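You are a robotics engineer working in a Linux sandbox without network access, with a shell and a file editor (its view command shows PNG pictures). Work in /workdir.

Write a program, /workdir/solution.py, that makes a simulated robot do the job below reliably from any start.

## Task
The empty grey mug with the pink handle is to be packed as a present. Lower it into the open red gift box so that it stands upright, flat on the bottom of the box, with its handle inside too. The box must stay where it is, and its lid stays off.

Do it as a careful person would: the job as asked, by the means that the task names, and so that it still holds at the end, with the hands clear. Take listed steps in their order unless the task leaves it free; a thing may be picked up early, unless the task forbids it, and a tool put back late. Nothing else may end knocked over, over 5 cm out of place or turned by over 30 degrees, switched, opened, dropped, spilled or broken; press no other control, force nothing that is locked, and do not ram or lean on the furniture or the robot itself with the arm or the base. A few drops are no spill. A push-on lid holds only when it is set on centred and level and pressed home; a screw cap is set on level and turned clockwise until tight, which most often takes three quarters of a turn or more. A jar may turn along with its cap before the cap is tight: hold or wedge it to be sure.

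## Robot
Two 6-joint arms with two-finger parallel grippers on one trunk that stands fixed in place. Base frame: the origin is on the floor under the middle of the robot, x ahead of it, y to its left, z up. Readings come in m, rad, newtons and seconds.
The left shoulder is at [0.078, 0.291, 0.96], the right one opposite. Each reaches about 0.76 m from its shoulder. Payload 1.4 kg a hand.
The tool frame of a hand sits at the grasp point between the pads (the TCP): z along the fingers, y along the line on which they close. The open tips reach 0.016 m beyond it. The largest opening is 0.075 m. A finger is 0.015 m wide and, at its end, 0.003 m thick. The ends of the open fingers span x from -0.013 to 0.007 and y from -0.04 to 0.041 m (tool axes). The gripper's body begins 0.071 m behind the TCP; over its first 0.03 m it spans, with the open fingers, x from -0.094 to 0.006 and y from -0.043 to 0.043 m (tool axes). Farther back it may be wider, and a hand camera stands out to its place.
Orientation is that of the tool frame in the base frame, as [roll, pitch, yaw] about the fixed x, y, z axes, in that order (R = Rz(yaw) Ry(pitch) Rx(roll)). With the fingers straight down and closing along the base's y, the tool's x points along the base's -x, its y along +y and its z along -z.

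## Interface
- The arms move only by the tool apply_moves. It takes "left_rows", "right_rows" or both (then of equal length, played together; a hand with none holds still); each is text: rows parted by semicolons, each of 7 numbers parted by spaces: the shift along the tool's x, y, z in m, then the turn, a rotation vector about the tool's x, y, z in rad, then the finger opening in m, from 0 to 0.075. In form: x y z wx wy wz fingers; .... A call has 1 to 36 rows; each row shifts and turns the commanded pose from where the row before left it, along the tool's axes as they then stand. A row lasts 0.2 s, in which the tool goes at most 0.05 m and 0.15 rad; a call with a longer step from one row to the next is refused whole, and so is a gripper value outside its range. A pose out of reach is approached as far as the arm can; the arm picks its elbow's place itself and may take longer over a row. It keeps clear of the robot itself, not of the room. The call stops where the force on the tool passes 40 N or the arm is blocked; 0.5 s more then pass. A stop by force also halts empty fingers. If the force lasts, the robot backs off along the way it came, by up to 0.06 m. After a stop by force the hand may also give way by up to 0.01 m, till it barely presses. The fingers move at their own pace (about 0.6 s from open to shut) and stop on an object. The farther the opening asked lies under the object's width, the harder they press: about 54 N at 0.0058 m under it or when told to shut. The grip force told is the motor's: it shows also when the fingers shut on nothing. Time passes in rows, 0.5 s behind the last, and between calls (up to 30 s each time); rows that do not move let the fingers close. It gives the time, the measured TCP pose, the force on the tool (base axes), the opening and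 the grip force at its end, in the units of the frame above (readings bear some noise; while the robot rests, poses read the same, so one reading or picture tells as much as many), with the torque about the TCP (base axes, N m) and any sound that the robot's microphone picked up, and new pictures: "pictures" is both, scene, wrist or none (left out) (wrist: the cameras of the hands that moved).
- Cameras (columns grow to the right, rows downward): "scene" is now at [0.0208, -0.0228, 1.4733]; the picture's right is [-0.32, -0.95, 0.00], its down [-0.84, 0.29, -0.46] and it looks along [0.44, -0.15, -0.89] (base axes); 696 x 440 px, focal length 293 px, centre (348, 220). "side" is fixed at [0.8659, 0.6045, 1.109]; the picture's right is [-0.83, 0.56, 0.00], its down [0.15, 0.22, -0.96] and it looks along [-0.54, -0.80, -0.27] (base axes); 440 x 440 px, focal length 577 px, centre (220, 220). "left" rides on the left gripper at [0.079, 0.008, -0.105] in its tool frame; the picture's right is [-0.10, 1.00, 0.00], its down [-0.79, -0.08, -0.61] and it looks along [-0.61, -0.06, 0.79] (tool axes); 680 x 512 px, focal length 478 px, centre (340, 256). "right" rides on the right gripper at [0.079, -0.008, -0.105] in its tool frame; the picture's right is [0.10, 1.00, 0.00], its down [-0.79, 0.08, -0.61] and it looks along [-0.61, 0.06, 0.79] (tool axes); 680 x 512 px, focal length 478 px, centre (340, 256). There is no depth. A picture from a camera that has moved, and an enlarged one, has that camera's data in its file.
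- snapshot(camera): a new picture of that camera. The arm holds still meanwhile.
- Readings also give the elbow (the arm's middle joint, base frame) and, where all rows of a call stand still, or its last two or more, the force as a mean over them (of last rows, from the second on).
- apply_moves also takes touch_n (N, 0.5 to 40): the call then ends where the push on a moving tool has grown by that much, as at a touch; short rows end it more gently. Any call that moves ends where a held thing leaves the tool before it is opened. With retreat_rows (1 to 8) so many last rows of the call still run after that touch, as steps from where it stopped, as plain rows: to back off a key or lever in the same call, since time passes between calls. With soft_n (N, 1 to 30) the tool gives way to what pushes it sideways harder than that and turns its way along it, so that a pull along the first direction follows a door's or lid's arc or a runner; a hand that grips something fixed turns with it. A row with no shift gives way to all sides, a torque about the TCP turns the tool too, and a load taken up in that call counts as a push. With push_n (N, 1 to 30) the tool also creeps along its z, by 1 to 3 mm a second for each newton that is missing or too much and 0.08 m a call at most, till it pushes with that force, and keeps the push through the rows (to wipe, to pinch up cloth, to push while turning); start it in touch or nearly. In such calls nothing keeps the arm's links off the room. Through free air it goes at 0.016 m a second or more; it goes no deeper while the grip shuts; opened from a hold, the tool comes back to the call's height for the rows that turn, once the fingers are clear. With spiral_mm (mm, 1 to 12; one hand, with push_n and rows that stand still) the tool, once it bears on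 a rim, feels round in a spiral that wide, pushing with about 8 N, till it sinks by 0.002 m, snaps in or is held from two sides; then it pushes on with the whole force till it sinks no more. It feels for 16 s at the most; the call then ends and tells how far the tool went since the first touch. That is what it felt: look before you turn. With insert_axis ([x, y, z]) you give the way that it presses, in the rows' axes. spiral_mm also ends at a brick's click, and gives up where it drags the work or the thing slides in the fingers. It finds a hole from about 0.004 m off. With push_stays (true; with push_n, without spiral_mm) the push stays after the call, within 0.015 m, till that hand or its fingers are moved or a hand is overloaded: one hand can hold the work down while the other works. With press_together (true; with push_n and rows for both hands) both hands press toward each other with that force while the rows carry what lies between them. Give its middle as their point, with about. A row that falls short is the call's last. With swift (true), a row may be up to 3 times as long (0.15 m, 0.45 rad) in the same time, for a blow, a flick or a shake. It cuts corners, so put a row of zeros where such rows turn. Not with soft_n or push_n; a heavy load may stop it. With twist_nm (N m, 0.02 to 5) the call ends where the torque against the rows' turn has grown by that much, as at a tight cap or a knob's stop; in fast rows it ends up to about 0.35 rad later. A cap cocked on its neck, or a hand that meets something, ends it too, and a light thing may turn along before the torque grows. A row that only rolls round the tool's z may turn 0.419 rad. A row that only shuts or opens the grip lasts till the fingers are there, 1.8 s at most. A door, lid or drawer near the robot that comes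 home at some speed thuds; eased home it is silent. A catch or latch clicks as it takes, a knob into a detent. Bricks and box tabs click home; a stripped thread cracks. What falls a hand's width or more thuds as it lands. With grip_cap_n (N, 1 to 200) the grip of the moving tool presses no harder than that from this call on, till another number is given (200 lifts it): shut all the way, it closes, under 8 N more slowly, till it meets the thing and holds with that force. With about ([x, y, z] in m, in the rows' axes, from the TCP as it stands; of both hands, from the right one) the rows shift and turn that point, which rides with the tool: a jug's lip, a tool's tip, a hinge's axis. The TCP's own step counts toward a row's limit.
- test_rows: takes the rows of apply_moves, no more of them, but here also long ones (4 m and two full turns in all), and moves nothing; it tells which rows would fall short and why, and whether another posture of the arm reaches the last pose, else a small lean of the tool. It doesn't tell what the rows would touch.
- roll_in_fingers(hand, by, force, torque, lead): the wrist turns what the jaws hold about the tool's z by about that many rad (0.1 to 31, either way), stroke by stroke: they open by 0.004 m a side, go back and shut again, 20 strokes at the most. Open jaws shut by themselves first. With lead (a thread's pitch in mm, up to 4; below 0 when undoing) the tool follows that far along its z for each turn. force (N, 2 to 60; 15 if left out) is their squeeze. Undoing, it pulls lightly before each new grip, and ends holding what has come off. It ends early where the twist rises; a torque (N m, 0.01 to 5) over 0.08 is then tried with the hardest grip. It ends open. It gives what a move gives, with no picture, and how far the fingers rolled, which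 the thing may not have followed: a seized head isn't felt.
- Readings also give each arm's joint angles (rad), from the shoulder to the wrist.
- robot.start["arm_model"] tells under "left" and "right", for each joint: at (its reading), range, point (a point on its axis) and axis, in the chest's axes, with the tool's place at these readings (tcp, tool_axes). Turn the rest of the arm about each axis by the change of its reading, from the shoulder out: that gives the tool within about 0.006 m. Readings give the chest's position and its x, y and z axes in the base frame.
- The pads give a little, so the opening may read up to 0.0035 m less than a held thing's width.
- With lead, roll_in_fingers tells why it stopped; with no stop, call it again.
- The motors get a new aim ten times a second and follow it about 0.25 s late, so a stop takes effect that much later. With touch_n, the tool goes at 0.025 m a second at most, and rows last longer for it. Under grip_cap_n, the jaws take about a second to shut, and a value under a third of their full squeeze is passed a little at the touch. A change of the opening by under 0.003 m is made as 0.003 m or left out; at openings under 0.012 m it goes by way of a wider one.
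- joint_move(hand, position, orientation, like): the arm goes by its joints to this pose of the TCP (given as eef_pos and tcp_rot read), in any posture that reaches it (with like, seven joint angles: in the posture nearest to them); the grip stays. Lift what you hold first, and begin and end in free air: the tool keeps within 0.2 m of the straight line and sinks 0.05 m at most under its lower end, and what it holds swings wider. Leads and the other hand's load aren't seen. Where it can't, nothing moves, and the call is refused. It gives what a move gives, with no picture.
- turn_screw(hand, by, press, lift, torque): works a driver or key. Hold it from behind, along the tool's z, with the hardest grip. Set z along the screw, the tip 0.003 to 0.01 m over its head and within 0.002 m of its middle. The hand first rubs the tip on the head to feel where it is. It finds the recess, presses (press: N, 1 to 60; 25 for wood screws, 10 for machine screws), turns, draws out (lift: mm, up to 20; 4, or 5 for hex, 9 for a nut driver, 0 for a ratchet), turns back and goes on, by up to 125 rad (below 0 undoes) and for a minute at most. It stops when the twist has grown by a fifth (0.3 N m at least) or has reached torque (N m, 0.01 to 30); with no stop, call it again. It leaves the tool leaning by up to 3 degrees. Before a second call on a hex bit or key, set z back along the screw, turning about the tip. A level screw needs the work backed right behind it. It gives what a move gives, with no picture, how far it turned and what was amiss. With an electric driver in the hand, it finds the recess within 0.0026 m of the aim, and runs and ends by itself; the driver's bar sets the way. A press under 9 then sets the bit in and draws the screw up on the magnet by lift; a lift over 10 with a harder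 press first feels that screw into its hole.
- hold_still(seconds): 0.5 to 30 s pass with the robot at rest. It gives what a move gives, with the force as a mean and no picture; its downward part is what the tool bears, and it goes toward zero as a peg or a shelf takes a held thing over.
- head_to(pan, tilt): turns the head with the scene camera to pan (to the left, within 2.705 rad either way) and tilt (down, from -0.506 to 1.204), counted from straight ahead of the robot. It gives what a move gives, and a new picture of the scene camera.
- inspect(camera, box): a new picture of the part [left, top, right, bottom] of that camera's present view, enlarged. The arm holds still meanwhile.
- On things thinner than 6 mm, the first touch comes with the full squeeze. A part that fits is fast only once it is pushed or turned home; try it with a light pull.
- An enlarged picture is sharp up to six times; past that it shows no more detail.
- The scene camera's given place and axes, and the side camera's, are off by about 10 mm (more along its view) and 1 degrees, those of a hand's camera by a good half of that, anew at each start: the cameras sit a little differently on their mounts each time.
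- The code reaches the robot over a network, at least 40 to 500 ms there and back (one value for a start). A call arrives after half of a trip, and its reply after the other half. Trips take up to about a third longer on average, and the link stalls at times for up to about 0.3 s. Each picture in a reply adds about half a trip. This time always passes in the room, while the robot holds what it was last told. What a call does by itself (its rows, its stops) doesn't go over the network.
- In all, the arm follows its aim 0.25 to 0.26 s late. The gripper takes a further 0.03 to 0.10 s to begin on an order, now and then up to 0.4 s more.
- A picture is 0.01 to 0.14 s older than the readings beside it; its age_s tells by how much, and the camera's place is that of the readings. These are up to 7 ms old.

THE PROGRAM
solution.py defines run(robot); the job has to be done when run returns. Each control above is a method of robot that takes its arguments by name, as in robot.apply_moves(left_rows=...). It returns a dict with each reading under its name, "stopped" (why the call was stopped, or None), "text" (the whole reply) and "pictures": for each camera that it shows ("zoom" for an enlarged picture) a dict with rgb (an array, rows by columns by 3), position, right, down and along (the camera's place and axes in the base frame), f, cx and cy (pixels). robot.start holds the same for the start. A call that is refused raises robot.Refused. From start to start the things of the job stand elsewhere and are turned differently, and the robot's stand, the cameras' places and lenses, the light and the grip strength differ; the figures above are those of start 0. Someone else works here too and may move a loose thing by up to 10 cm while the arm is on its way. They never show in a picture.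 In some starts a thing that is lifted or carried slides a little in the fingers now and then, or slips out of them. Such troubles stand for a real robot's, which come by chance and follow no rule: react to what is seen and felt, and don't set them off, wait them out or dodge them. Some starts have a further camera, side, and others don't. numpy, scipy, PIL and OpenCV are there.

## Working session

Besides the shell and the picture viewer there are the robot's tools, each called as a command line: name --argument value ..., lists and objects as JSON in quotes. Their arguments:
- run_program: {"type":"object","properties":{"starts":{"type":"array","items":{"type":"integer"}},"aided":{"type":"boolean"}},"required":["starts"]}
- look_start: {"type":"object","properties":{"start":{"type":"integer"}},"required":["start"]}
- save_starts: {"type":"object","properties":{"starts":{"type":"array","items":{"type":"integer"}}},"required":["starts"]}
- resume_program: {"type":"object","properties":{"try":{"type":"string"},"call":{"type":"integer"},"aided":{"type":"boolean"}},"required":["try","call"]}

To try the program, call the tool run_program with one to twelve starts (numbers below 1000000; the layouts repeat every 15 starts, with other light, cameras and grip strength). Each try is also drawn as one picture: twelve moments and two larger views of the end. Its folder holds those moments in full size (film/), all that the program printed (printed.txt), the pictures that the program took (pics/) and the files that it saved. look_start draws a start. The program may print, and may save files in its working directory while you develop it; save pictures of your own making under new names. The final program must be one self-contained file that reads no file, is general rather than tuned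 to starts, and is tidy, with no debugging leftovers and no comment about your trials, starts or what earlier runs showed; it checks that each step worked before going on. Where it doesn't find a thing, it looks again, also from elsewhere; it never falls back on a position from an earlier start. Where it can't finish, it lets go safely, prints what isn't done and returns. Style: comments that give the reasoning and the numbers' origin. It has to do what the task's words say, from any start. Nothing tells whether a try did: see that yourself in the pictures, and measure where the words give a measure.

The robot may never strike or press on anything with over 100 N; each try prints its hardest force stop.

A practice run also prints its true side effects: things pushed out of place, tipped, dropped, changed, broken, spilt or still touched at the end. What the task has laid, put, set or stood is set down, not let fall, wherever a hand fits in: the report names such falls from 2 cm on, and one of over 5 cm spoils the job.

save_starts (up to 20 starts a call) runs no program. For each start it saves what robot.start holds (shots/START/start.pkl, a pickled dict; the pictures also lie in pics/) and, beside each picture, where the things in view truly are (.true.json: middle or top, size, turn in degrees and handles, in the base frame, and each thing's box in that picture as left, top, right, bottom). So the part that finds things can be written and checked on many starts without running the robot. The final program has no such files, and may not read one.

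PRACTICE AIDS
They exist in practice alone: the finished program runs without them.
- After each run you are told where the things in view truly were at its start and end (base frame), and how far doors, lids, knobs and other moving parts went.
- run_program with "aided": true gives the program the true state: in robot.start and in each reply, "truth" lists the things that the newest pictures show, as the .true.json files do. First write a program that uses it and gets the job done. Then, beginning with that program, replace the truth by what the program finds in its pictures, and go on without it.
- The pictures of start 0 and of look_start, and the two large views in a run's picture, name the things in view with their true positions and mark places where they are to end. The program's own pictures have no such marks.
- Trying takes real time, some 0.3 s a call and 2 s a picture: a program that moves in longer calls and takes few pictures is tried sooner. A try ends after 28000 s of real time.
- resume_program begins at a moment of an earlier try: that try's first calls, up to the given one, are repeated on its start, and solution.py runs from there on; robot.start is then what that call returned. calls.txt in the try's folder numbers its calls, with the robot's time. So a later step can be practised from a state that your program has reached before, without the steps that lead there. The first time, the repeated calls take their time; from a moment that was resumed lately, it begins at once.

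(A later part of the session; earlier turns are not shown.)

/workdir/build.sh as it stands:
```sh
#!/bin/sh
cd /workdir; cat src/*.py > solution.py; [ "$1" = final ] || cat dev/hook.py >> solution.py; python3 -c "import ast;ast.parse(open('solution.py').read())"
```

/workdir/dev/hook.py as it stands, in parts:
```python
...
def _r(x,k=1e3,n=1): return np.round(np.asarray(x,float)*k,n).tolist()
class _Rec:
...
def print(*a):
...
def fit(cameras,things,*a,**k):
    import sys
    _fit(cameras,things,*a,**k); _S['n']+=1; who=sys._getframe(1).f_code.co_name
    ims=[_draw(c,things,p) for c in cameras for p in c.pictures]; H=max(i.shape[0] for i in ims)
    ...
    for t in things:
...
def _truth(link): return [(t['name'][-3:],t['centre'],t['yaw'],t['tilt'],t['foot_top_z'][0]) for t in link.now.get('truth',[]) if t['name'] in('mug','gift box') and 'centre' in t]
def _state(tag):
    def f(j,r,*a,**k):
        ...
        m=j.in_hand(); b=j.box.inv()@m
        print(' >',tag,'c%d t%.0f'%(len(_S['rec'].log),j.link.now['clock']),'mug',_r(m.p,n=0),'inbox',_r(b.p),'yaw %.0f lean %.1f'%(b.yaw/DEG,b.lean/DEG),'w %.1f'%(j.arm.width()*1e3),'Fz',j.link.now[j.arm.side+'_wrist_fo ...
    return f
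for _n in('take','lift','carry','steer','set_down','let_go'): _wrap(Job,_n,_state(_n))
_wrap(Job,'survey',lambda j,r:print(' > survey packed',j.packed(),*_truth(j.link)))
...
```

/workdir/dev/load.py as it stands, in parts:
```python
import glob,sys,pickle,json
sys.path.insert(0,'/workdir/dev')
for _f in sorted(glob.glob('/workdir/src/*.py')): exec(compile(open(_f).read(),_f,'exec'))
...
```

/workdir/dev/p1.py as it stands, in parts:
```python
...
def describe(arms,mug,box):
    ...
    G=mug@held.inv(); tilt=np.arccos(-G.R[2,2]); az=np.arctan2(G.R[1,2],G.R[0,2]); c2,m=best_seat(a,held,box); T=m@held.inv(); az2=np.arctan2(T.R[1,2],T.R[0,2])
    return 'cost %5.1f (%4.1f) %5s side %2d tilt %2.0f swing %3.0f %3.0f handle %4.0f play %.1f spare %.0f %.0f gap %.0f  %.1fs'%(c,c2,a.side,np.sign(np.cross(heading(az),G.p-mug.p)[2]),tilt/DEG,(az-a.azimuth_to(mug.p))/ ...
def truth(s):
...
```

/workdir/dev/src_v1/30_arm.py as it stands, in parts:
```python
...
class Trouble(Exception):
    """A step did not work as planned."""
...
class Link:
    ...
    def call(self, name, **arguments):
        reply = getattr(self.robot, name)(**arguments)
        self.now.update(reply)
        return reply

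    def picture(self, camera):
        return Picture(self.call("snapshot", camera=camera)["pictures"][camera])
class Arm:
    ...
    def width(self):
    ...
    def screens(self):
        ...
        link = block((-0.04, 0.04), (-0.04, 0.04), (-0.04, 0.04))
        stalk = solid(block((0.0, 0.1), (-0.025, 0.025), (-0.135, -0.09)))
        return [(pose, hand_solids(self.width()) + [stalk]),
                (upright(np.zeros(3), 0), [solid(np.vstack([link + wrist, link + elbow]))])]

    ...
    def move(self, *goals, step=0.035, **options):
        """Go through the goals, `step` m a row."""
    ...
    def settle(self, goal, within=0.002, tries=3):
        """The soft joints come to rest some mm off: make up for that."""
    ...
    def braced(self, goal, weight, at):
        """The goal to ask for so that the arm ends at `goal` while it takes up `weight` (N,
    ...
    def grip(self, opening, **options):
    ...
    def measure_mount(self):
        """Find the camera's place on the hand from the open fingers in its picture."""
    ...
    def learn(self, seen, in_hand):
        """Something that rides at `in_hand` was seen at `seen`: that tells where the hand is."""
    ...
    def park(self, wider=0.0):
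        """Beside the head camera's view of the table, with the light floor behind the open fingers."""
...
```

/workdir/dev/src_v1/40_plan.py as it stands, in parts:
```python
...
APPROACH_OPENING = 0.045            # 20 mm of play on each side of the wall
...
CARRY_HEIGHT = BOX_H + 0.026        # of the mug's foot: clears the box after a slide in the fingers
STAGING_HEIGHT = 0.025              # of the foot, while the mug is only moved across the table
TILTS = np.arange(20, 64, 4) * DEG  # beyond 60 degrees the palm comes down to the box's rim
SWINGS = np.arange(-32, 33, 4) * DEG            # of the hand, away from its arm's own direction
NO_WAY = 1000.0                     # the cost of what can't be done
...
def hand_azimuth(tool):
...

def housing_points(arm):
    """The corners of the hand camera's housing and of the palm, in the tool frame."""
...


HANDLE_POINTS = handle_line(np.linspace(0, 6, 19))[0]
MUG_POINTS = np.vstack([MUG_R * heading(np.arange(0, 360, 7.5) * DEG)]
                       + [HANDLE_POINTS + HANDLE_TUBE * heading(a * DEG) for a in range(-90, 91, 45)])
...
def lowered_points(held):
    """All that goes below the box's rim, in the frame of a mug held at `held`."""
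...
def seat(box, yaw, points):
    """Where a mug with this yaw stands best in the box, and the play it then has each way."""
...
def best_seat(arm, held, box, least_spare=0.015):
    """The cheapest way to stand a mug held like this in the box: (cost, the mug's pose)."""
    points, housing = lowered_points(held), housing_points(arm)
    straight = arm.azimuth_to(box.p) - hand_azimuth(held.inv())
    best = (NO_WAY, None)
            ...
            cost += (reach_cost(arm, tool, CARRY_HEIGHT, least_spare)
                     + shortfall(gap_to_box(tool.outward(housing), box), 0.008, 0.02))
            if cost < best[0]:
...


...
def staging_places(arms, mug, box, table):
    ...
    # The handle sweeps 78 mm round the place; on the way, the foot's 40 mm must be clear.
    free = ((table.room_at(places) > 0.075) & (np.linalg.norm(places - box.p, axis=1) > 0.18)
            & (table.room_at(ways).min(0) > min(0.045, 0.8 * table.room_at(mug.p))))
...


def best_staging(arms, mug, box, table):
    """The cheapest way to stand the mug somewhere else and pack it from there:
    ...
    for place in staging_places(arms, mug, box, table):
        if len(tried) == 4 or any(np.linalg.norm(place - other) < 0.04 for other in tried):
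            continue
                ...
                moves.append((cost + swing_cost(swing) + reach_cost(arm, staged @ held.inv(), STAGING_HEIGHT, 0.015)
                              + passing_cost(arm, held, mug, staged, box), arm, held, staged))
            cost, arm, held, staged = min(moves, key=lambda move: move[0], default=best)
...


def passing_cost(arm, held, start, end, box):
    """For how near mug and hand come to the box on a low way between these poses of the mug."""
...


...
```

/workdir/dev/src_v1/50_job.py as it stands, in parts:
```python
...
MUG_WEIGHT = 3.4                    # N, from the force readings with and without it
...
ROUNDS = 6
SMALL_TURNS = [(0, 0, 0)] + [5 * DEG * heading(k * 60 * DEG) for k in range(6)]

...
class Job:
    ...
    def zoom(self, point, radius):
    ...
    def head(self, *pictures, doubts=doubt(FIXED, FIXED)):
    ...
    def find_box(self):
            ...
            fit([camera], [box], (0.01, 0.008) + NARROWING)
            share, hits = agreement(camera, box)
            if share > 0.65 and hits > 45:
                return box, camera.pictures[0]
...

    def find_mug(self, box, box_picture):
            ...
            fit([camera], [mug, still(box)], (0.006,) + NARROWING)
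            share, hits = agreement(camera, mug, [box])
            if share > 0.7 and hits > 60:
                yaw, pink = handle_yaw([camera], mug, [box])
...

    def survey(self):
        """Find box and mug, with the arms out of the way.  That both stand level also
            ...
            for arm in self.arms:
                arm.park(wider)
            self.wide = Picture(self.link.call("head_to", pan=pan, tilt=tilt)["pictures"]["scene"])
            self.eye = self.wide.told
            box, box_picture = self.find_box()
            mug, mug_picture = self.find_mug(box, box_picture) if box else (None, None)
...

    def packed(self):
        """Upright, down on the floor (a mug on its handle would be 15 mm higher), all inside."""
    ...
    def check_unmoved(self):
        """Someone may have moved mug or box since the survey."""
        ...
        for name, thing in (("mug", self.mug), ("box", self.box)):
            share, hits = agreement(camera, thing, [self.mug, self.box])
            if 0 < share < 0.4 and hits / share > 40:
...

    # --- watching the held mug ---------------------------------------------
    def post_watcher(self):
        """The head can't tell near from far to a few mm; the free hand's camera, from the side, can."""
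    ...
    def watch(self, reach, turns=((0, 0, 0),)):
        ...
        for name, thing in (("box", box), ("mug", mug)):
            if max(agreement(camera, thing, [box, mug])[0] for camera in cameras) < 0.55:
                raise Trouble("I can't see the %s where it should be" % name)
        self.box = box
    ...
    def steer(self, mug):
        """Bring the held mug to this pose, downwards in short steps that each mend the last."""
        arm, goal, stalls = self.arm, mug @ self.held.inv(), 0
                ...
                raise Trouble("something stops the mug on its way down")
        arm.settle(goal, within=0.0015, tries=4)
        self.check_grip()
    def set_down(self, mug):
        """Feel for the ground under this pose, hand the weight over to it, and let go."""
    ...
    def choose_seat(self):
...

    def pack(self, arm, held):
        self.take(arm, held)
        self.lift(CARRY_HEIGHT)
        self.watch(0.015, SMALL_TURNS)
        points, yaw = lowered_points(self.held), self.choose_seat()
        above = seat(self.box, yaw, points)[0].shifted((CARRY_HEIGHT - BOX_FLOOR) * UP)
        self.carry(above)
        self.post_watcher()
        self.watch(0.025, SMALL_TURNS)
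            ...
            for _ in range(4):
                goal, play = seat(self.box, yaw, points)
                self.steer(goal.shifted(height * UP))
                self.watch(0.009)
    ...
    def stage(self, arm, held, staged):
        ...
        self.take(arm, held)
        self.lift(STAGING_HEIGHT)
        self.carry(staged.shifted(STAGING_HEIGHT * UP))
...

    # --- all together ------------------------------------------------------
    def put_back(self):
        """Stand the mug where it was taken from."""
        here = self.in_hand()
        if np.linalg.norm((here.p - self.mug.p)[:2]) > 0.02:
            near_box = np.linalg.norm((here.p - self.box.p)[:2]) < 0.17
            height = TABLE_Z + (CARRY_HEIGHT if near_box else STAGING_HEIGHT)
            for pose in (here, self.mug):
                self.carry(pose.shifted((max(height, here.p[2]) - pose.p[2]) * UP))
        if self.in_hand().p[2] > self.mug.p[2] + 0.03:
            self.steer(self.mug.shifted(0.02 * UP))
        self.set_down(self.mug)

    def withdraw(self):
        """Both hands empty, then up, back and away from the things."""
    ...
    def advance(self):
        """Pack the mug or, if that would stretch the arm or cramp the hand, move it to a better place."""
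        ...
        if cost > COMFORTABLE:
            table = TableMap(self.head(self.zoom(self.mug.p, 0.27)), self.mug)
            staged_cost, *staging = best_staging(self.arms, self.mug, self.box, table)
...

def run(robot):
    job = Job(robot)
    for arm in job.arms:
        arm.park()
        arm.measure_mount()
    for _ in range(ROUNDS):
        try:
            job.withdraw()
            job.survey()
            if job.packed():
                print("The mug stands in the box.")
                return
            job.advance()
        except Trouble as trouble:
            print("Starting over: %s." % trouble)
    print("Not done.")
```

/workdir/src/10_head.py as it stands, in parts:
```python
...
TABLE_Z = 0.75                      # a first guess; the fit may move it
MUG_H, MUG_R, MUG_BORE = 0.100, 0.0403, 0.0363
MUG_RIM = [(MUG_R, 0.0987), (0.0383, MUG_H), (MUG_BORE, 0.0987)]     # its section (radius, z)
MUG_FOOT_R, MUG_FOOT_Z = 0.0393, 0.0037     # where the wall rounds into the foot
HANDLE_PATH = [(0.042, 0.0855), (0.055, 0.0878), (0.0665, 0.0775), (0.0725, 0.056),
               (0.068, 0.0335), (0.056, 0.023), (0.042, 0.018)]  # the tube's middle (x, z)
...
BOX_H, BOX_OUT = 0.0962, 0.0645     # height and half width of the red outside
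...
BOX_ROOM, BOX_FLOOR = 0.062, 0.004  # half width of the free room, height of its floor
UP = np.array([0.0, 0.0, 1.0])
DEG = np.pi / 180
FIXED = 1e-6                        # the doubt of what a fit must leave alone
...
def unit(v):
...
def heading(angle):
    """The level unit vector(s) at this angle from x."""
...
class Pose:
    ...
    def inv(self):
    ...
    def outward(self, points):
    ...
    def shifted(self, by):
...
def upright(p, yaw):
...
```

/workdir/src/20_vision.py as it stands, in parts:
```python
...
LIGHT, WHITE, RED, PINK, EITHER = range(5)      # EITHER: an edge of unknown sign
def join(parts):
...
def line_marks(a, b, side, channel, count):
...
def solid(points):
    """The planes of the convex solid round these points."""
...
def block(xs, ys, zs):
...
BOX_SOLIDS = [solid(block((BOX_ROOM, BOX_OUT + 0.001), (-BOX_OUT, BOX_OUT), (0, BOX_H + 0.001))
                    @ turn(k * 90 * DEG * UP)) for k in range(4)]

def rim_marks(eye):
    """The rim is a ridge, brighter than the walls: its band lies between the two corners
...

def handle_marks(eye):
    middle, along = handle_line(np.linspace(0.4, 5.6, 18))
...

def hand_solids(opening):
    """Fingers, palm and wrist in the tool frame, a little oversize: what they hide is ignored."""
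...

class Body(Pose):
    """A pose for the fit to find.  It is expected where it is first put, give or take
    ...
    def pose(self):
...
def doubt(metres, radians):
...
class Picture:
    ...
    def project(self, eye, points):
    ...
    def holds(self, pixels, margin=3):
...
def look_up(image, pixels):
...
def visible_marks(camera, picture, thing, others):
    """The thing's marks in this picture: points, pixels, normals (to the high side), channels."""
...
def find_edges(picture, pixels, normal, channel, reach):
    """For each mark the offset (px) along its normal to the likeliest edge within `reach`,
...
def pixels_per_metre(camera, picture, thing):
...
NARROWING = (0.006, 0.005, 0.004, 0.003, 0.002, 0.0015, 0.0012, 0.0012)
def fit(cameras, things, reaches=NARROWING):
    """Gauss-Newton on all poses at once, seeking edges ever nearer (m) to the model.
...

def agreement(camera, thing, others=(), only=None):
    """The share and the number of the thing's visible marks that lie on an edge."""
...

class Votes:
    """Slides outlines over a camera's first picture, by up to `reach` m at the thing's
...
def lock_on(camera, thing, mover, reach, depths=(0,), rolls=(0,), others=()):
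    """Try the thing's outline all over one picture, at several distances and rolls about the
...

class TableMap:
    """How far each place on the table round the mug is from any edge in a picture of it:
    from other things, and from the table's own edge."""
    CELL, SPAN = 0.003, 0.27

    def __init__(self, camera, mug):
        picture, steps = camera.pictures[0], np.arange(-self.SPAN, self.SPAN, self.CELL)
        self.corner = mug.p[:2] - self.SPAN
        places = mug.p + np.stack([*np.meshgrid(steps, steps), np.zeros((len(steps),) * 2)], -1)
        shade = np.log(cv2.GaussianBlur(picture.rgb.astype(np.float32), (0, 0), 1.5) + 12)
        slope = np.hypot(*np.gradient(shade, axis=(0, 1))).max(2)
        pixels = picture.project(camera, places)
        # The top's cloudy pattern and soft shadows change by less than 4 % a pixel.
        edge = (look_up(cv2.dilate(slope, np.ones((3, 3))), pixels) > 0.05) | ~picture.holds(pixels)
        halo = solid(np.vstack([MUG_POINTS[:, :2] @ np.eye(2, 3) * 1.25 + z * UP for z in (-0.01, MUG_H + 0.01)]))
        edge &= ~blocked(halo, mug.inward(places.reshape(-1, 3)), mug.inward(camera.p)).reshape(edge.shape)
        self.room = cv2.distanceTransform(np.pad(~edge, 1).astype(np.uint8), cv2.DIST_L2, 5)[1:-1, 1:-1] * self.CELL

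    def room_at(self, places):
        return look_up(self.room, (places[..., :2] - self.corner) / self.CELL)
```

View /tmp/a.png

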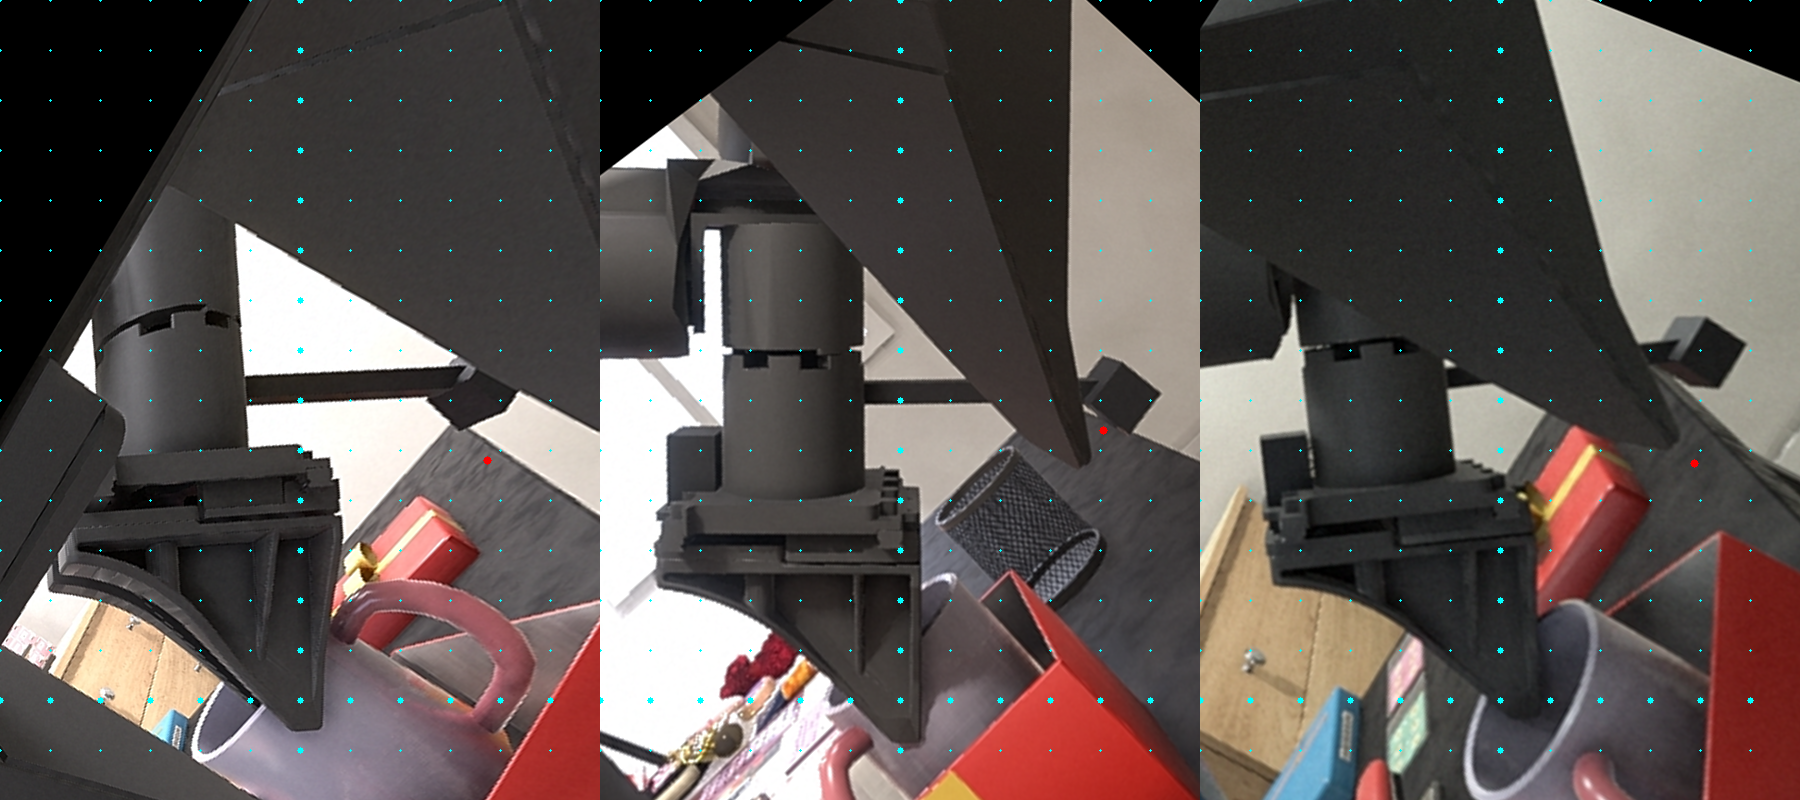

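```bash
cd /workdir; python3 - <<'E'
def sub(s,a,b,n=1):
    assert s.count(a)>=1,a
    return s.replace(a,b) if n==0 else s.replace(a,b,n)
def cut(s,a,b,new):
    i=s.index(a); j=s.index(b,i) if b else len(s); return s[:i]+new+s[j:]
p='src/10_head.py'; s=open(p).read()
s=cut(s,"MUG_FOOT_R, MUG_FOOT_Z =","HANDLE_PATH","MUG_FOOT = [(0.0393, 0.0037), (0.0355, 0.0)]                        # that of the foot's bevel\n")
open(p,'w').write(s)

p='src/20_vision.py'; s=open(p).read()
s=cut(s,"def rim_marks(eye):","def handle_marks(eye):",'''def ring_marks(section, out, eye, side, channel):
    """The upper (`side` 1) or lower outline of a ring with this section, in the directions `out`."""
    along = np.cross(UP, out)
    corners = np.array([radius * out + z * UP for radius, z in section])
    across = side * unit(np.cross(eye - corners[0], along))
    outermost = corners[(corners * across).sum(2).argmax(0), np.arange(len(out))]
    return outermost, along, -across, np.full(len(out), channel)


def body_marks(eye):
    """The mug without its handle: the rim (a ridge, brighter than the walls), foot and flanks."""
    distance = np.hypot(eye[0], eye[1])
    facing, half = np.arctan2(eye[1], eye[0]), np.arccos(min(MUG_R / distance, 1))
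    near = heading(facing + np.linspace(-0.95, 0.95, 24) * half)
    if eye[2] - MUG_H > 0.04 * distance:
        parts = [ring_marks(MUG_RIM, heading(np.arange(48) * np.pi / 24), eye, side, LIGHT) for side in (-1, 1)]
    else:                       # edge-on, only the near half shows, its crest against the room
        parts = [ring_marks(MUG_RIM, near, eye, -1, LIGHT), ring_marks(MUG_RIM, near, eye, 1, EITHER)]
    parts.append(ring_marks(MUG_FOOT, near[1::2], eye, -1, EITHER))
    for out in heading(facing + np.array([-half, half])):
        parts.append(line_marks(MUG_FOOT[0][0] * out + 0.008 * UP, MUG_R * out + (MUG_H - 0.004) * UP,
                                -out, EITHER, 20))
    return join(parts)


''')
s=cut(s,"def hand_solids(opening):","class Body(Pose):",'''# The rest of the hand in the tool frame, a few mm oversize.
PALM = block((-0.097, 0.012), (-0.052, 0.052), (-0.097, -0.052))
WRIST = block((-0.076, -0.01), (-0.033, 0.033), (-0.26, -0.097))
STALK = block((-0.02, 0.08), (-0.016, 0.016), (-0.132, -0.116))
HOUSING = block((0.072, 0.106), (-0.022, 0.022), (-0.139, -0.105))      # of the hand's camera


def hand_solids(opening):
    """Fingers, palm and wrist: what they hide is ignored."""
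    finger = np.vstack([block((-0.01, 0.009), (-0.002, 0.005), (0.019,)),
                        block((-0.09, 0.012), (-0.002, 0.027), (-0.06,))]) + (0, opening / 2, 0)
    return [solid(part) for part in (finger, finger * (1, -1, 1), PALM, WRIST)]


''')
s=cut(s,"def agreement(","class Votes:",'''def agreement(camera, thing, others=()):
    """The share of the thing's visible marks that lie on an edge, and how many are visible."""
    hits = []
    for picture in camera.pictures:
        _, pixels, normal, channel = visible_marks(camera, picture, thing, others)
        if len(pixels):
            window = max(0.0009 * pixels_per_metre(camera, picture, thing), 1.5)
            offset, slope = find_edges(picture, pixels, normal, channel, window)
            hits += list((slope > 3) & (abs(offset) <= window))
    return (np.mean(hits) if hits else 0.0), len(hits)


''')
s=cut(s,"class TableMap:",None,'''class TableMap:
    """How far each place on the table round the mug is from the table's edge and from all
    things but mug and box, judged by the edges in a picture."""
    CELL, SPAN = 0.003, 0.27

    def __init__(self, camera, mug, box):
        picture, steps = camera.pictures[0], np.arange(-self.SPAN, self.SPAN, self.CELL)
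        self.corner = mug.p[:2] - self.SPAN
        shade = np.log(cv2.GaussianBlur(picture.rgb.astype(np.float32), (0, 0), 1.5) + 12)
        slope = np.hypot(*np.gradient(shade, axis=(0, 1))).max(2)
        for thing, plan in ((mug, MUG_POINTS * (1.25, 1.25, 0)), (box, block(*[(-0.075, 0.075)] * 2, (0,)))):
            halo = picture.project(camera, thing.outward(np.vstack([plan - 0.01 * UP, plan + 0.11 * UP])))
            cv2.fillConvexPoly(slope, cv2.convexHull(halo.astype(np.int32)), 0)
        # The top's cloudy pattern and soft shadows change by under 7 % a pixel, outlines by over 11 %.
        _, lines = cv2.connectedComponents((slope > 0.06).astype(np.uint8))
        outlines = cv2.dilate(np.isin(lines, lines[slope > 0.1]).astype(np.uint8), np.ones((3, 3)))
        pixels = picture.project(camera, mug.p + np.stack([*np.meshgrid(steps, steps), np.zeros((len(steps),) * 2)], -1))
        free = np.pad((look_up(outlines, pixels) == 0) & picture.holds(pixels), 1)
        self.room = cv2.distanceTransform(free.astype(np.uint8), cv2.DIST_L2, 5)[1:-1, 1:-1] * self.CELL

    def room_at(self, places):
        return look_up(self.room, (places[..., :2] - self.corner) / self.CELL)


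''')
open(p,'w').write(s)

p='src/30_arm.py'; s=open(p).read()
s=sub(s,'''        stalk = solid(block((0.0, 0.1), (-0.025, 0.025), (-0.135, -0.09)))
        return [(pose, hand_solids(self.width()) + [stalk]),''','''        return [(pose, hand_solids(self.width()) + [solid(STALK), solid(HOUSING)]),''')
s=sub(s,'''        reply = getattr(self.robot, name)(**arguments)
''','''        try:
            reply = getattr(self.robot, name)(**arguments)
        except self.robot.Refused as refusal:
            raise Trouble("%s was refused (%s)" % (name, refusal))
''')
open(p,'w').write(s)

p='src/40_plan.py'; s=open(p).read()
s=cut(s,"def housing_points(arm):","HANDLE_POINTS =",'''# The lowest parts of a tilted hand behind its fingers: the camera and the palm's front edge.
HAND_POINTS = np.vstack([block((0.076, 0.089, 0.102), (-0.022, 0, 0.022), (-0.135, -0.109)),
                         block((0.012,), (-0.05, -0.025, 0, 0.025, 0.05), (-0.055, -0.095))])
''')
s=sub(s,"    points, housing = lowered_points(held), housing_points(arm)\n","    points = lowered_points(held)\n")
s=sub(s,"tool.outward(housing)","tool.outward(HAND_POINTS)")
s=sub(s,"housing_points(arm)","HAND_POINTS",0)
s=sub(s,"passing_cost(arm, held, mug","passing_cost(held, mug"); s=sub(s,"def passing_cost(arm, held","def passing_cost(held")
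s=sub(s,"TILTS = np.arange(20, 64, 4) * DEG  # beyond 60 degrees the palm comes down to the box's rim","TILTS = np.arange(20, 69, 4) * DEG  # beyond that the palm comes down to the box's rim")
s=cut(s,"    free = ((table.room_at(places)","def best_staging",'''    free = (table.room_at(places) > 0.075) & (table.room_at(ways).min(0) > min(0.045, 0.8 * table.room_at(mug.p)))
    # Within 0.52 m the arm reaches with ease; within 0.18 m of the box the hand has little room.
    cost = (np.maximum(np.linalg.norm((places - packer.base)[:, :2], axis=1), 0.52)
            + 2 * np.maximum(0.18 - np.linalg.norm(places - box.p, axis=1), 0)
            + 0.15 * np.linalg.norm(places - mug.p, axis=1))
    return places[free][np.argsort(cost[free])]


''')
s=sub(s,"if len(tried) == 4 or any(np.linalg.norm(place - other) < 0.04","if len(tried) == 5 or any(np.linalg.norm(place - other) < 0.035")
open(p,'w').write(s)

p='src/50_job.py'; s=open(p).read()
s=sub(s,'''            share, hits = agreement(camera, box)
            if share > 0.65 and hits > 45:''','''            share, count = agreement(camera, box)
            if share > 0.65 and count > 60:''')
s=sub(s,'''            share, hits = agreement(camera, mug, [box])
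            if share > 0.7 and hits > 60:''','''            share, count = agreement(camera, mug, [box])
            if share > 0.7 and count > 75:''')
s=cut(s,"            share, hits = agreement(camera, thing, [self.mug, self.box])","    # --- watching the held mug",'''            share, count = agreement(camera, thing, [self.mug, self.box])
            if share < 0.4 and count > 40:
                raise Trouble("the %s is no longer where it was" % name)

    def near_view(self, mug, camera, mover, metres, radians):
        """Fit the mug in the working hand's camera; `mover`, one of the two, may be three
        times `metres` off.  Tells whether it fits."""
        lock_on(camera, mug, mover, 3.5 * metres, depths=np.linspace(-3, 3, 9) * metres,
                rolls=(-radians, 0, radians))
        fit([camera], [mug], [min(reach, metres) for reach in NARROWING])
        share, count = agreement(camera, mug)
        return share > 0.72 and count > 30

    def locate_hand(self, metres, radians):
        """Find the hand from the standing mug in its camera."""
        camera = self.arm.camera(metres, radians, [(self.box, BOX_SOLIDS)])
        if not self.near_view(Body(self.mug, doubt(FIXED, FIXED), body_marks), camera, camera, metres, radians):
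            raise Trouble("the hand's camera doesn't find the mug where it was")
        self.arm.learn(camera.pose(), self.arm.mount)

    def take(self, arm, held):
        self.arm, self.held = arm, held
        grasp = self.mug @ held.inv()
        stand_off = grasp.shifted(-0.1 * heading(hand_azimuth(grasp)) + 0.07 * UP)
        over = grasp.shifted(0.042 * UP)            # the tips 12 mm or more above the rim
        arm.opening = APPROACH_OPENING
        arm.move(stand_off.shifted(0.06 * UP), stand_off)
        self.check_unmoved()
        self.locate_hand(0.015, 4 * DEG)            # the readings can be 35 mm and 7 degrees off
        arm.move(stand_off, over, step=0.02)
        self.locate_hand(0.004, 1.5 * DEG)
        arm.settle(over)
        arm.move(grasp, step=0.01)
        self.locate_hand(0.002, DEG)
        arm.settle(grasp)
        if np.linalg.norm(arm.pose().p - grasp.p) > 0.006:
            raise Trouble("the fingers don't get down over the mug's wall")
        arm.grip(0.0)
        self.held, self.holding = arm.pose().inv() @ self.mug, True
        self.check_grip()

    def check_grip(self):
        """The mug can slide in the fingers: measure anew where it sits in them."""
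        if not 0.002 < self.arm.width() < 0.016:    # flat pads on the curved 4 mm wall read 4 to 12 mm
            raise Trouble("the fingers don't hold the mug's wall")
        camera = self.arm.camera(FIXED, FIXED, [(self.box, BOX_SOLIDS)])
        mug = Body(self.in_hand(), doubt(0.006, 3 * DEG), body_marks)
        if self.near_view(mug, camera, mug, 0.006, 4 * DEG):
            self.held = self.arm.pose().inv() @ mug

    def in_hand(self):
        return self.arm.pose() @ self.held

    def lift(self):
        """Off the table: without bracing, the weight would bend the arm and drag the mug by 2 cm."""
        arm = self.arm
        arm.move(arm.braced(arm.pose().shifted(0.025 * UP), MUG_WEIGHT, self.in_hand().p), step=0.008)

    def carry(self, mug):
        """Up to this pose's height, then across.  The arm is never sent down first: its
        joints would then rest on their friction and sink by up to 2 cm on the way."""
        for _ in range(4):
            short = mug.p[2] - self.in_hand().p[2]
            if short > 0.003:
                self.arm.move(self.arm.pose().shifted(short * UP), step=0.015)
            self.check_grip()
            if mug.p[2] - self.in_hand().p[2] < 0.005:
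                break
        else:
            raise Trouble("the arm doesn't get the mug high enough")
        self.arm.move(mug.shifted(max(self.in_hand().p[2] - mug.p[2], 0) * UP) @ self.held.inv(), step=0.018)
        self.check_grip()

''')
s=sub(s,'''            share, hits = agreement(camera, box)
            if share < 0.6 or hits < 30:''','''            share, count = agreement(camera, box)
            if share < 0.6 or count < 45:''')
s=sub(s,'''            if max(agreement(camera, thing, [box, mug])[0] for camera in cameras) < 0.55:
''','''            views = [agreement(camera, thing, [box, mug]) for camera in cameras]
            shares = [share for share, count in views if count > 35]        # the hand hides much
            if not shares or max(shares) < 0.55 or min(shares) < 0.45:
''')
s=cut(s,"    def pack(self, arm, held):","        self.post_watcher()",'''    def pack(self, arm, held):
        self.take(arm, held)
        yaw = self.choose_seat()
        self.lift()
        self.carry(seat(self.box, yaw, lowered_points(self.held))[0].shifted((CARRY_HEIGHT - BOX_FLOOR) * UP))
''')
s=sub(s,"                goal, play = seat(self.box, yaw, points)\n","                points = lowered_points(self.held)\n                goal, play = seat(self.box, yaw, points)\n")
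s=cut(s,"        self.lift(STAGING_HEIGHT)","    # --- all together",'''        self.lift()
        self.carry(staged.shifted(STAGING_HEIGHT * UP))
        self.set_down(staged)

''')
s=cut(s,"        here = self.in_hand()\n","    def withdraw",'''        here = self.in_hand()
        if np.linalg.norm((here.p - self.mug.p)[:2]) > 0.02:
            clear = passing_cost(self.held, self.mug, upright(np.r_[here.p[:2], TABLE_Z], here.yaw), self.box) < NO_WAY
            self.carry(self.mug.shifted((STAGING_HEIGHT if clear else CARRY_HEIGHT) * UP))
        if self.in_hand().p[2] > self.mug.p[2] + 0.03:
            self.steer(self.mug.shifted(0.02 * UP))
        self.set_down(self.mug)

''')
s=sub(s,"TableMap(self.head(self.zoom(self.mug.p, 0.27)), self.mug)","TableMap(self.head(self.zoom(self.mug.p, TableMap.SPAN)), self.mug, self.box)")
s=sub(s,"SMALL_TURNS = [(0, 0, 0)] + [5 * DEG * heading(k * 60 * DEG) for k in range(6)]","SMALL_TURNS = [lean + yaw * UP for yaw in (0, -5 * DEG, 5 * DEG)\n               for lean in [np.zeros(3), *(4 * DEG * heading(np.arange(6) * 60 * DEG))]]")
s=cut(s,"def run(robot):",None,'''def run(robot):
    job, reason = Job(robot), "the mug doesn't stand in the box"
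    for rounds_left in range(ROUNDS, -1, -1):
        try:
            job.withdraw()
            job.survey()
            if job.packed():
                print("Done: the mug stands in the box, handle inside, and the hands are clear.")
                return
            if rounds_left:
                job.advance()
        except Trouble as trouble:
            reason = str(trouble)
            print("Starting over: %s." % reason)
    print("Not done: the mug is not packed (%s)." % reason)


''')
s=sub(s,'''                arm.park(wider)
''','''                arm.park(wider)
                if arm.mount is None:
                    arm.measure_mount()
''')
open(p,'w').write(s)
E
sed -i 's/housing_points(a)/HAND_POINTS/' dev/p1.py; python3 dev/p1.py; grep -n "only=" -r src dev/*.py
```

```text
0 cost  11.6 ( 1.5)  left side -1 tilt 60 swing -28   4 handle -139 play 13.1 spare 71 37 gap 17  0.3s
1 cost  26.3 (17.1)  left side  1 tilt 60 swing  -8  24 handle  -91 play 8.4 spare 32 19 gap 17  0.1s
2 cost   5.4 ( 0.5) right side  1 tilt 48 swing   0  -4 handle   42 play 12.7 spare 38 79 gap 25  0.4s
3 cost   1.2 ( 0.7) right side -1 tilt 40 swing  12 -12 handle -156 play 12.9 spare 59 44 gap 29  0.2s
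4 cost  20.2 ( 3.2) right side -1 tilt 64 swing -12  16 handle -116 play 13.3 spare 20 65 gap 14  0.2s
5 cost  17.4 ( 6.9) right side -1 tilt 60 swing -12  -8 handle   27 play 9.0 spare 29 87 gap 17  0.3s
6 cost  34.4 (20.3)  left side  1 tilt 68 swing -24  24 handle  -33 play 8.7 spare 81 21 gap 11  0.3s
7 cost   8.5 ( 2.0) right side  1 tilt 56 swing   0  24 handle  124 play 12.5 spare 38 159 gap 20  0.6s
8 cost   8.1 ( 0.5)  left side  1 tilt 56 swing -32   8 handle  115 play 12.9 spare 54 45 gap 20  0.2s
9 cost   4.3 ( 1.3) right side -1 tilt 48 swing -16  20 handle -128 play 13.0 spare 37 53 gap 25  0.2s
10 none 0.2s
11 cost  11.2 ( 6.1)  left side  1 tilt 56 swing  -8  12 handle  -35 play 9.4 spare 128 38 gap 20  0.4s
12 cost   9.2 ( 1.3) right side  1 tilt 52 swing  16  20 handle   13 play 13.0 spare 36 87 gap 23  0.2s
13 cost   8.0 ( 1.9) right side -1 tilt 56 swing   0  24 handle  -50 play 12.7 spare 39 91 gap 20  0.2s
14 cost  23.9 ( 6.3) right side -1 tilt 64 swing -24 -32 handle  -48 play 11.8 spare 23 188 gap 14  0.1s
dev/r2.py:18:        print(run[-10:],c,k,'tilt %.0f'%(np.arccos(-tcp.R[2,2])/DEG),'%.2f/%d'%agreement(cam,mug,[box]),'rim %.2f'%agreement(cam,mug,[box],only=LIGHT)[0],'dtcp',np.round((tcp.p-tcp0.p)*1e3,1),np.round(turn_vector(cam.R@exp.R.T)/DEG,1),'sd',np.round(np.sqrt(np.diag(cam.covariance))*([1e3]*3+[57]*3),1))
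```

```bash
cd /workdir; cat > dev/ed.py <<'E'
class F:
    def __init__(s,p): s.p='/workdir/'+p; s.s=open(s.p).read()
    def sub(s,a,b,n=1):
        assert a in s.s,a
        s.s=s.s.replace(a,b) if n==0 else s.s.replace(a,b,n); return s
    def cut(s,a,b,new):
        i=s.s.index(a); j=s.s.index(b,i) if b else len(s.s); s.s=s.s[:i]+new+s.s[j:]; return s
    def __enter__(s): return s
    def __exit__(s,t,*a):
        if t is None: open(s.p,'w').write(s.s)
E
python3 - <<'E'
import sys; sys.path.insert(0,'/workdir/dev')
from ed import F
with F('src/50_job.py') as f:
    f.cut('        """Bring the held mug to this pose, downwards','        arm.settle(goal, within=0.0015','''        """Bring the held mug to this pose, up or down in short steps that each mend the last."""
        arm, goal, stalls = self.arm, mug @ self.held.inv(), 0
        while abs(above := arm.pose().p[2] - goal.p[2]) > 0.012:
            arm.move(goal.shifted((above - np.copysign(0.012, above)) * UP), step=0.006)
            stalls = stalls + 1 if abs(arm.pose().p[2] - goal.p[2]) > abs(above) - 0.003 else 0
            if stalls > 3:                          # friction accounts for 25 mm of lost travel at most
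                raise Trouble("something is in the mug's way")
''')
    f.cut("        here = self.in_hand()\n","        if self.in_hand().p[2] > self.mug.p[2] + 0.03",'''        here = self.in_hand()
        if np.linalg.norm((here.p - self.mug.p)[:2]) > 0.02:
            height = STAGING_HEIGHT
            if passing_cost(self.held, self.mug, upright(np.r_[here.p[:2], TABLE_Z], here.yaw), self.box) >= NO_WAY:
                height = CARRY_HEIGHT
                if here.p[2] < TABLE_Z + BOX_H:
                    self.steer(here.shifted((TABLE_Z + BOX_H - here.p[2]) * UP))
            self.carry(self.mug.shifted(max(height, self.in_hand().p[2] - TABLE_Z + 0.01) * UP))
''')
with F('dev/hook.py') as f:
    f.sub("who=sys._getframe(1).f_code.co_name","who=sys._getframe(1).f_code.co_name; who=sys._getframe(2).f_code.co_name if who=='near_view' else who")
    f.sub("def _state(tag):",'''def _true(link):
    T={t['name']:t for t in link.now.get('truth',[]) if 'centre' in t}
    if 'mug' not in T or 'gift box' not in T: return ''
    m,b=T['mug'],T['gift box']; w=(m['yaw']+20)*DEG
    M=upright(np.array(m['centre'])-.0192*heading(w-20*DEG+12*DEG)*0-.0192*heading(w-17*DEG),w); B=upright(b['centre'],b['yaw']*DEG)
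    return 'TRUE mug %s y%.0f tilt %s foot %.0f box %s y%.0f clear %.0f'%(_r(m['centre'][:2],n=0),m['yaw'],m['tilt'],m['foot_top_z'][0]*1e3-750,_r(b['centre'][:2],n=0),b['yaw'],(BOX_ROOM-abs((B.inv()@M).outward(MUG_POINTS)[:,:2]).max())*1e3)
def _state(tag):''')
    f.sub("else []),*_truth(j.link))","else []),_true(j.link))")
    f.sub("for _n in('take','lift','carry','steer','set_down','let_go')","for _n in('take','lift','carry','steer','let_go','watch')")
E
./build.sh
```

```text
(no output)
```

run_program --starts '[1,3,4,6,10,14]' --aided true

```text
start 1: the program ran to its end; ended at 242 s after 189 calls; force stops 0; side effects: none; picture: runs/009_start1/film.png
truly, at the start (base frame, m): mug middle [0.667, 0.09, 0.8], turned -133.0 degrees; box lid middle [0.64, 0.28, 0.776], turned -90.0 degrees; gift box middle [0.592, -0.109, 0.798], turned -150.0 degrees
truly, at the end (base frame, m): mug middle [0.579, 0.071, 0.8], turned -122.0 degrees; gift box top [0.592, -0.109, 0.754], turned -150.0 degrees
truly, parts that move: stapler arm turns from 0 (shut) to 9 (open) degrees: -0 at the start, -0 to -0 on the way, -0 at the end; ink pad lid turns from 0 (shut) to 180 (open) degrees: 180 at the start, 180 to 180 on the way, 180 at the end
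Starting over: the hand's camera doesn't find the mug where it was.
Starting over: the hand's camera doesn't find the mug where it was.
Starting over: the left arm was stopped (stopped in row 6 (left hand): the held thing left the tool; the commanded pose is now the measured one).
Starting over: I can't see the mug where it should be.
Not done: the mug is not packed (I can't see the mug where it should be).
calls 189 cpu 32

start 3: the program ran to its end; ended at 328 s after 267 calls; force stops 0; side effects: none; picture: runs/009_start3/film.png
truly, at the start (base frame, m): mug middle [0.509, -0.052, 0.8], turned -131.0 degrees; box lid middle [0.59, 0.28, 0.776], turned -90.0 degrees; gift box middle [0.599, -0.411, 0.798], turned 46.0 degrees; pen pot middle [0.59, -0.571, 0.799], turned -90.0 degrees
truly, at the end (base frame, m): mug middle [0.598, -0.408, 0.804], turned 155.0 degrees; gift box middle [0.599, -0.411, 0.799], turned 46.0 degrees; pen pot middle [0.59, -0.571, 0.799], turned -90.0 degrees
truly, parts that move: ink pad lid turns from 0 (shut) to 180 (open) degrees: 180 at the start, 180 to 180 on the way, 180 at the end; stapler arm turns from 0 (shut) to 9 (open) degrees: -0 at the start, -0 to -0 on the way, -0 at the end
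Starting over: I can't see the mug where it should be.
Starting over: I can't see the mug where it should be.
Done: the mug stands in the box, handle inside, and the hands are clear.
calls 267 cpu 12

start 4: the program ran to its end; ended at 179 s after 120 calls; force stops 0; side effects: none; picture: runs/009_start4/film.png
truly, at the start (base frame, m): mug middle [0.634, 0.052, 0.8], turned -112.0 degrees; gift box middle [0.653, -0.156, 0.798], turned -41.0 degrees; box lid middle [0.64, 0.38, 0.776], turned -90.0 degrees; pen pot middle [0.701, -0.35, 0.799], turned -90.0 degrees
truly, at the end (base frame, m): mug middle [0.596, 0.01, 0.8], turned -100.0 degrees
truly, parts that move: stapler arm turns from 0 (shut) to 9 (open) degrees: -0 at the start, -0 to -0 on the way, -0 at the end; ink pad lid turns from 0 (shut) to 180 (open) degrees: 180 at the start, 180 to 180 on the way, 180 at the end; kitchen scale tare button slides from 0 (shut) to 2 (open) mm: -0 at the start, -0 to -0 on the way, -0 at the end
Starting over: the hand's camera doesn't find the mug where it was.
Starting over: the hand's camera doesn't find the mug where it was.
Starting over: the hand's camera doesn't find the mug where it was.
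Starting over: the hand's camera doesn't find the mug where it was.
Starting over: the hand's camera doesn't find the mug where it was.
Not done: the mug is not packed (the hand's camera doesn't find the mug where it was).
calls 120 cpu 15

start 6: the program ran to its end; ended at 110 s after 97 calls; force stops 0; side effects: none; picture: runs/009_start6/film.png
truly, at the start (base frame, m): mug middle [0.632, 0.111, 0.8], turned -91.0 degrees; gift box middle [0.581, -0.166, 0.798], turned 164.0 degrees; pen pot middle [0.634, -0.35, 0.799], turned -90.0 degrees; box lid middle [0.59, 0.38, 0.776], turned -90.0 degrees
truly, at the end (base frame, m): mug middle [0.578, -0.157, 0.804], turned -177.0 degrees; box lid middle [0.59, 0.38, 0.776], turned -90.0 degrees
truly, parts that move: stapler arm turns from 0 (shut) to 9 (open) degrees: -0 at the start, -0 to -0 on the way, -0 at the end; ink pad lid turns from 0 (shut) to 180 (open) degrees: 180 at the start, 180 to 180 on the way, 180 at the end; kitchen scale tare button slides from 0 (shut) to 2 (open) mm: -0 at the start, -0 to -0 on the way, -0 at the end; punch button slides from 0 (shut) to 6 (open) mm: -0 at the start, -0 to -0 on the way, -0 at the end
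Starting over: the left arm was stopped (stopped in row 16 (left hand): the held thing left the tool; the commanded pose is now the measured one).
Done: the mug stands in the box, handle inside, and the hands are clear.
calls 97 cpu 12

start 10: the program ran to its end; ended at 216 s after 146 calls; force stops 0; side effects: none; picture: runs/009_start10/film.png
truly, at the start (base frame, m): mug middle [0.677, 0.061, 0.8], turned -70.0 degrees
truly, at the end (base frame, m): mug middle [0.604, 0.027, 0.8], turned -90.0 degrees
truly, parts that move: stapler arm turns from 0 (shut) to 9 (open) degrees: -0 at the start, -0 to -0 on the way, -0 at the end; ink pad lid turns from 0 (shut) to 180 (open) degrees: 180 at the start, 180 to 180 on the way, 180 at the end; kitchen scale tare button slides from 0 (shut) to 2 (open) mm: -0 at the start, -0 to -0 on the way, -0 at the end
Starting over: the hand's camera doesn't find the mug where it was.
Starting over: the hand's camera doesn't find the mug where it was.
Starting over: the hand's camera doesn't find the mug where it was.
Starting over: the hand's camera doesn't find the mug where it was.
Not done: the mug is not packed (the hand's camera doesn't find the mug where it was).
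calls 146 cpu 47

start 14: the program ran to its end; ended at 179 s after 86 calls; force stops 0; side effects: none; picture: runs/009_start14/film.png
truly, at the start (base frame, m): mug middle [0.686, -0.023, 0.8], turned -64.0 degrees; gift box middle [0.546, -0.244, 0.798], turned 149.0 degrees; box lid middle [0.59, 0.33, 0.776], turned -90.0 degrees; pen pot middle [0.59, -0.53, 0.799], turned -90.0 degrees
truly, at the end (base frame, m): mug middle [0.686, -0.023, 0.8], turned -64.0 degrees; pen pot middle [0.59, -0.53, 0.799], turned -90.0 degrees; gift box middle [0.546, -0.244, 0.798], turned 149.0 degrees; box lid middle [0.59, 0.33, 0.776], turned -90.0 degrees
truly, parts that move: ink pad lid turns from 0 (shut) to 180 (open) degrees: 180 at the start, 180 to 180 on the way, 180 at the end; stapler arm turns from 0 (shut) to 9 (open) degrees: -0 at the start, -0 to -0 on the way, -0 at the end; kitchen scale tare button slides from 0 (shut) to 2 (open) mm: -0 at the start, -0 to -0 on the way, -0 at the end
Starting over: the hand's camera doesn't find the mug where it was.
Starting over: the hand's camera doesn't find the mug where it was.
Starting over: the hand's camera doesn't find the mug where it was.
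Starting over: the hand's camera doesn't find the mug where it was.
Starting over: the hand's camera doesn't find the mug where it was.
Starting over: the hand's camera doesn't find the mug where it was.
Not done: the mug is not packed (the hand's camera doesn't find the mug where it was).
calls 86 cpu 35
```

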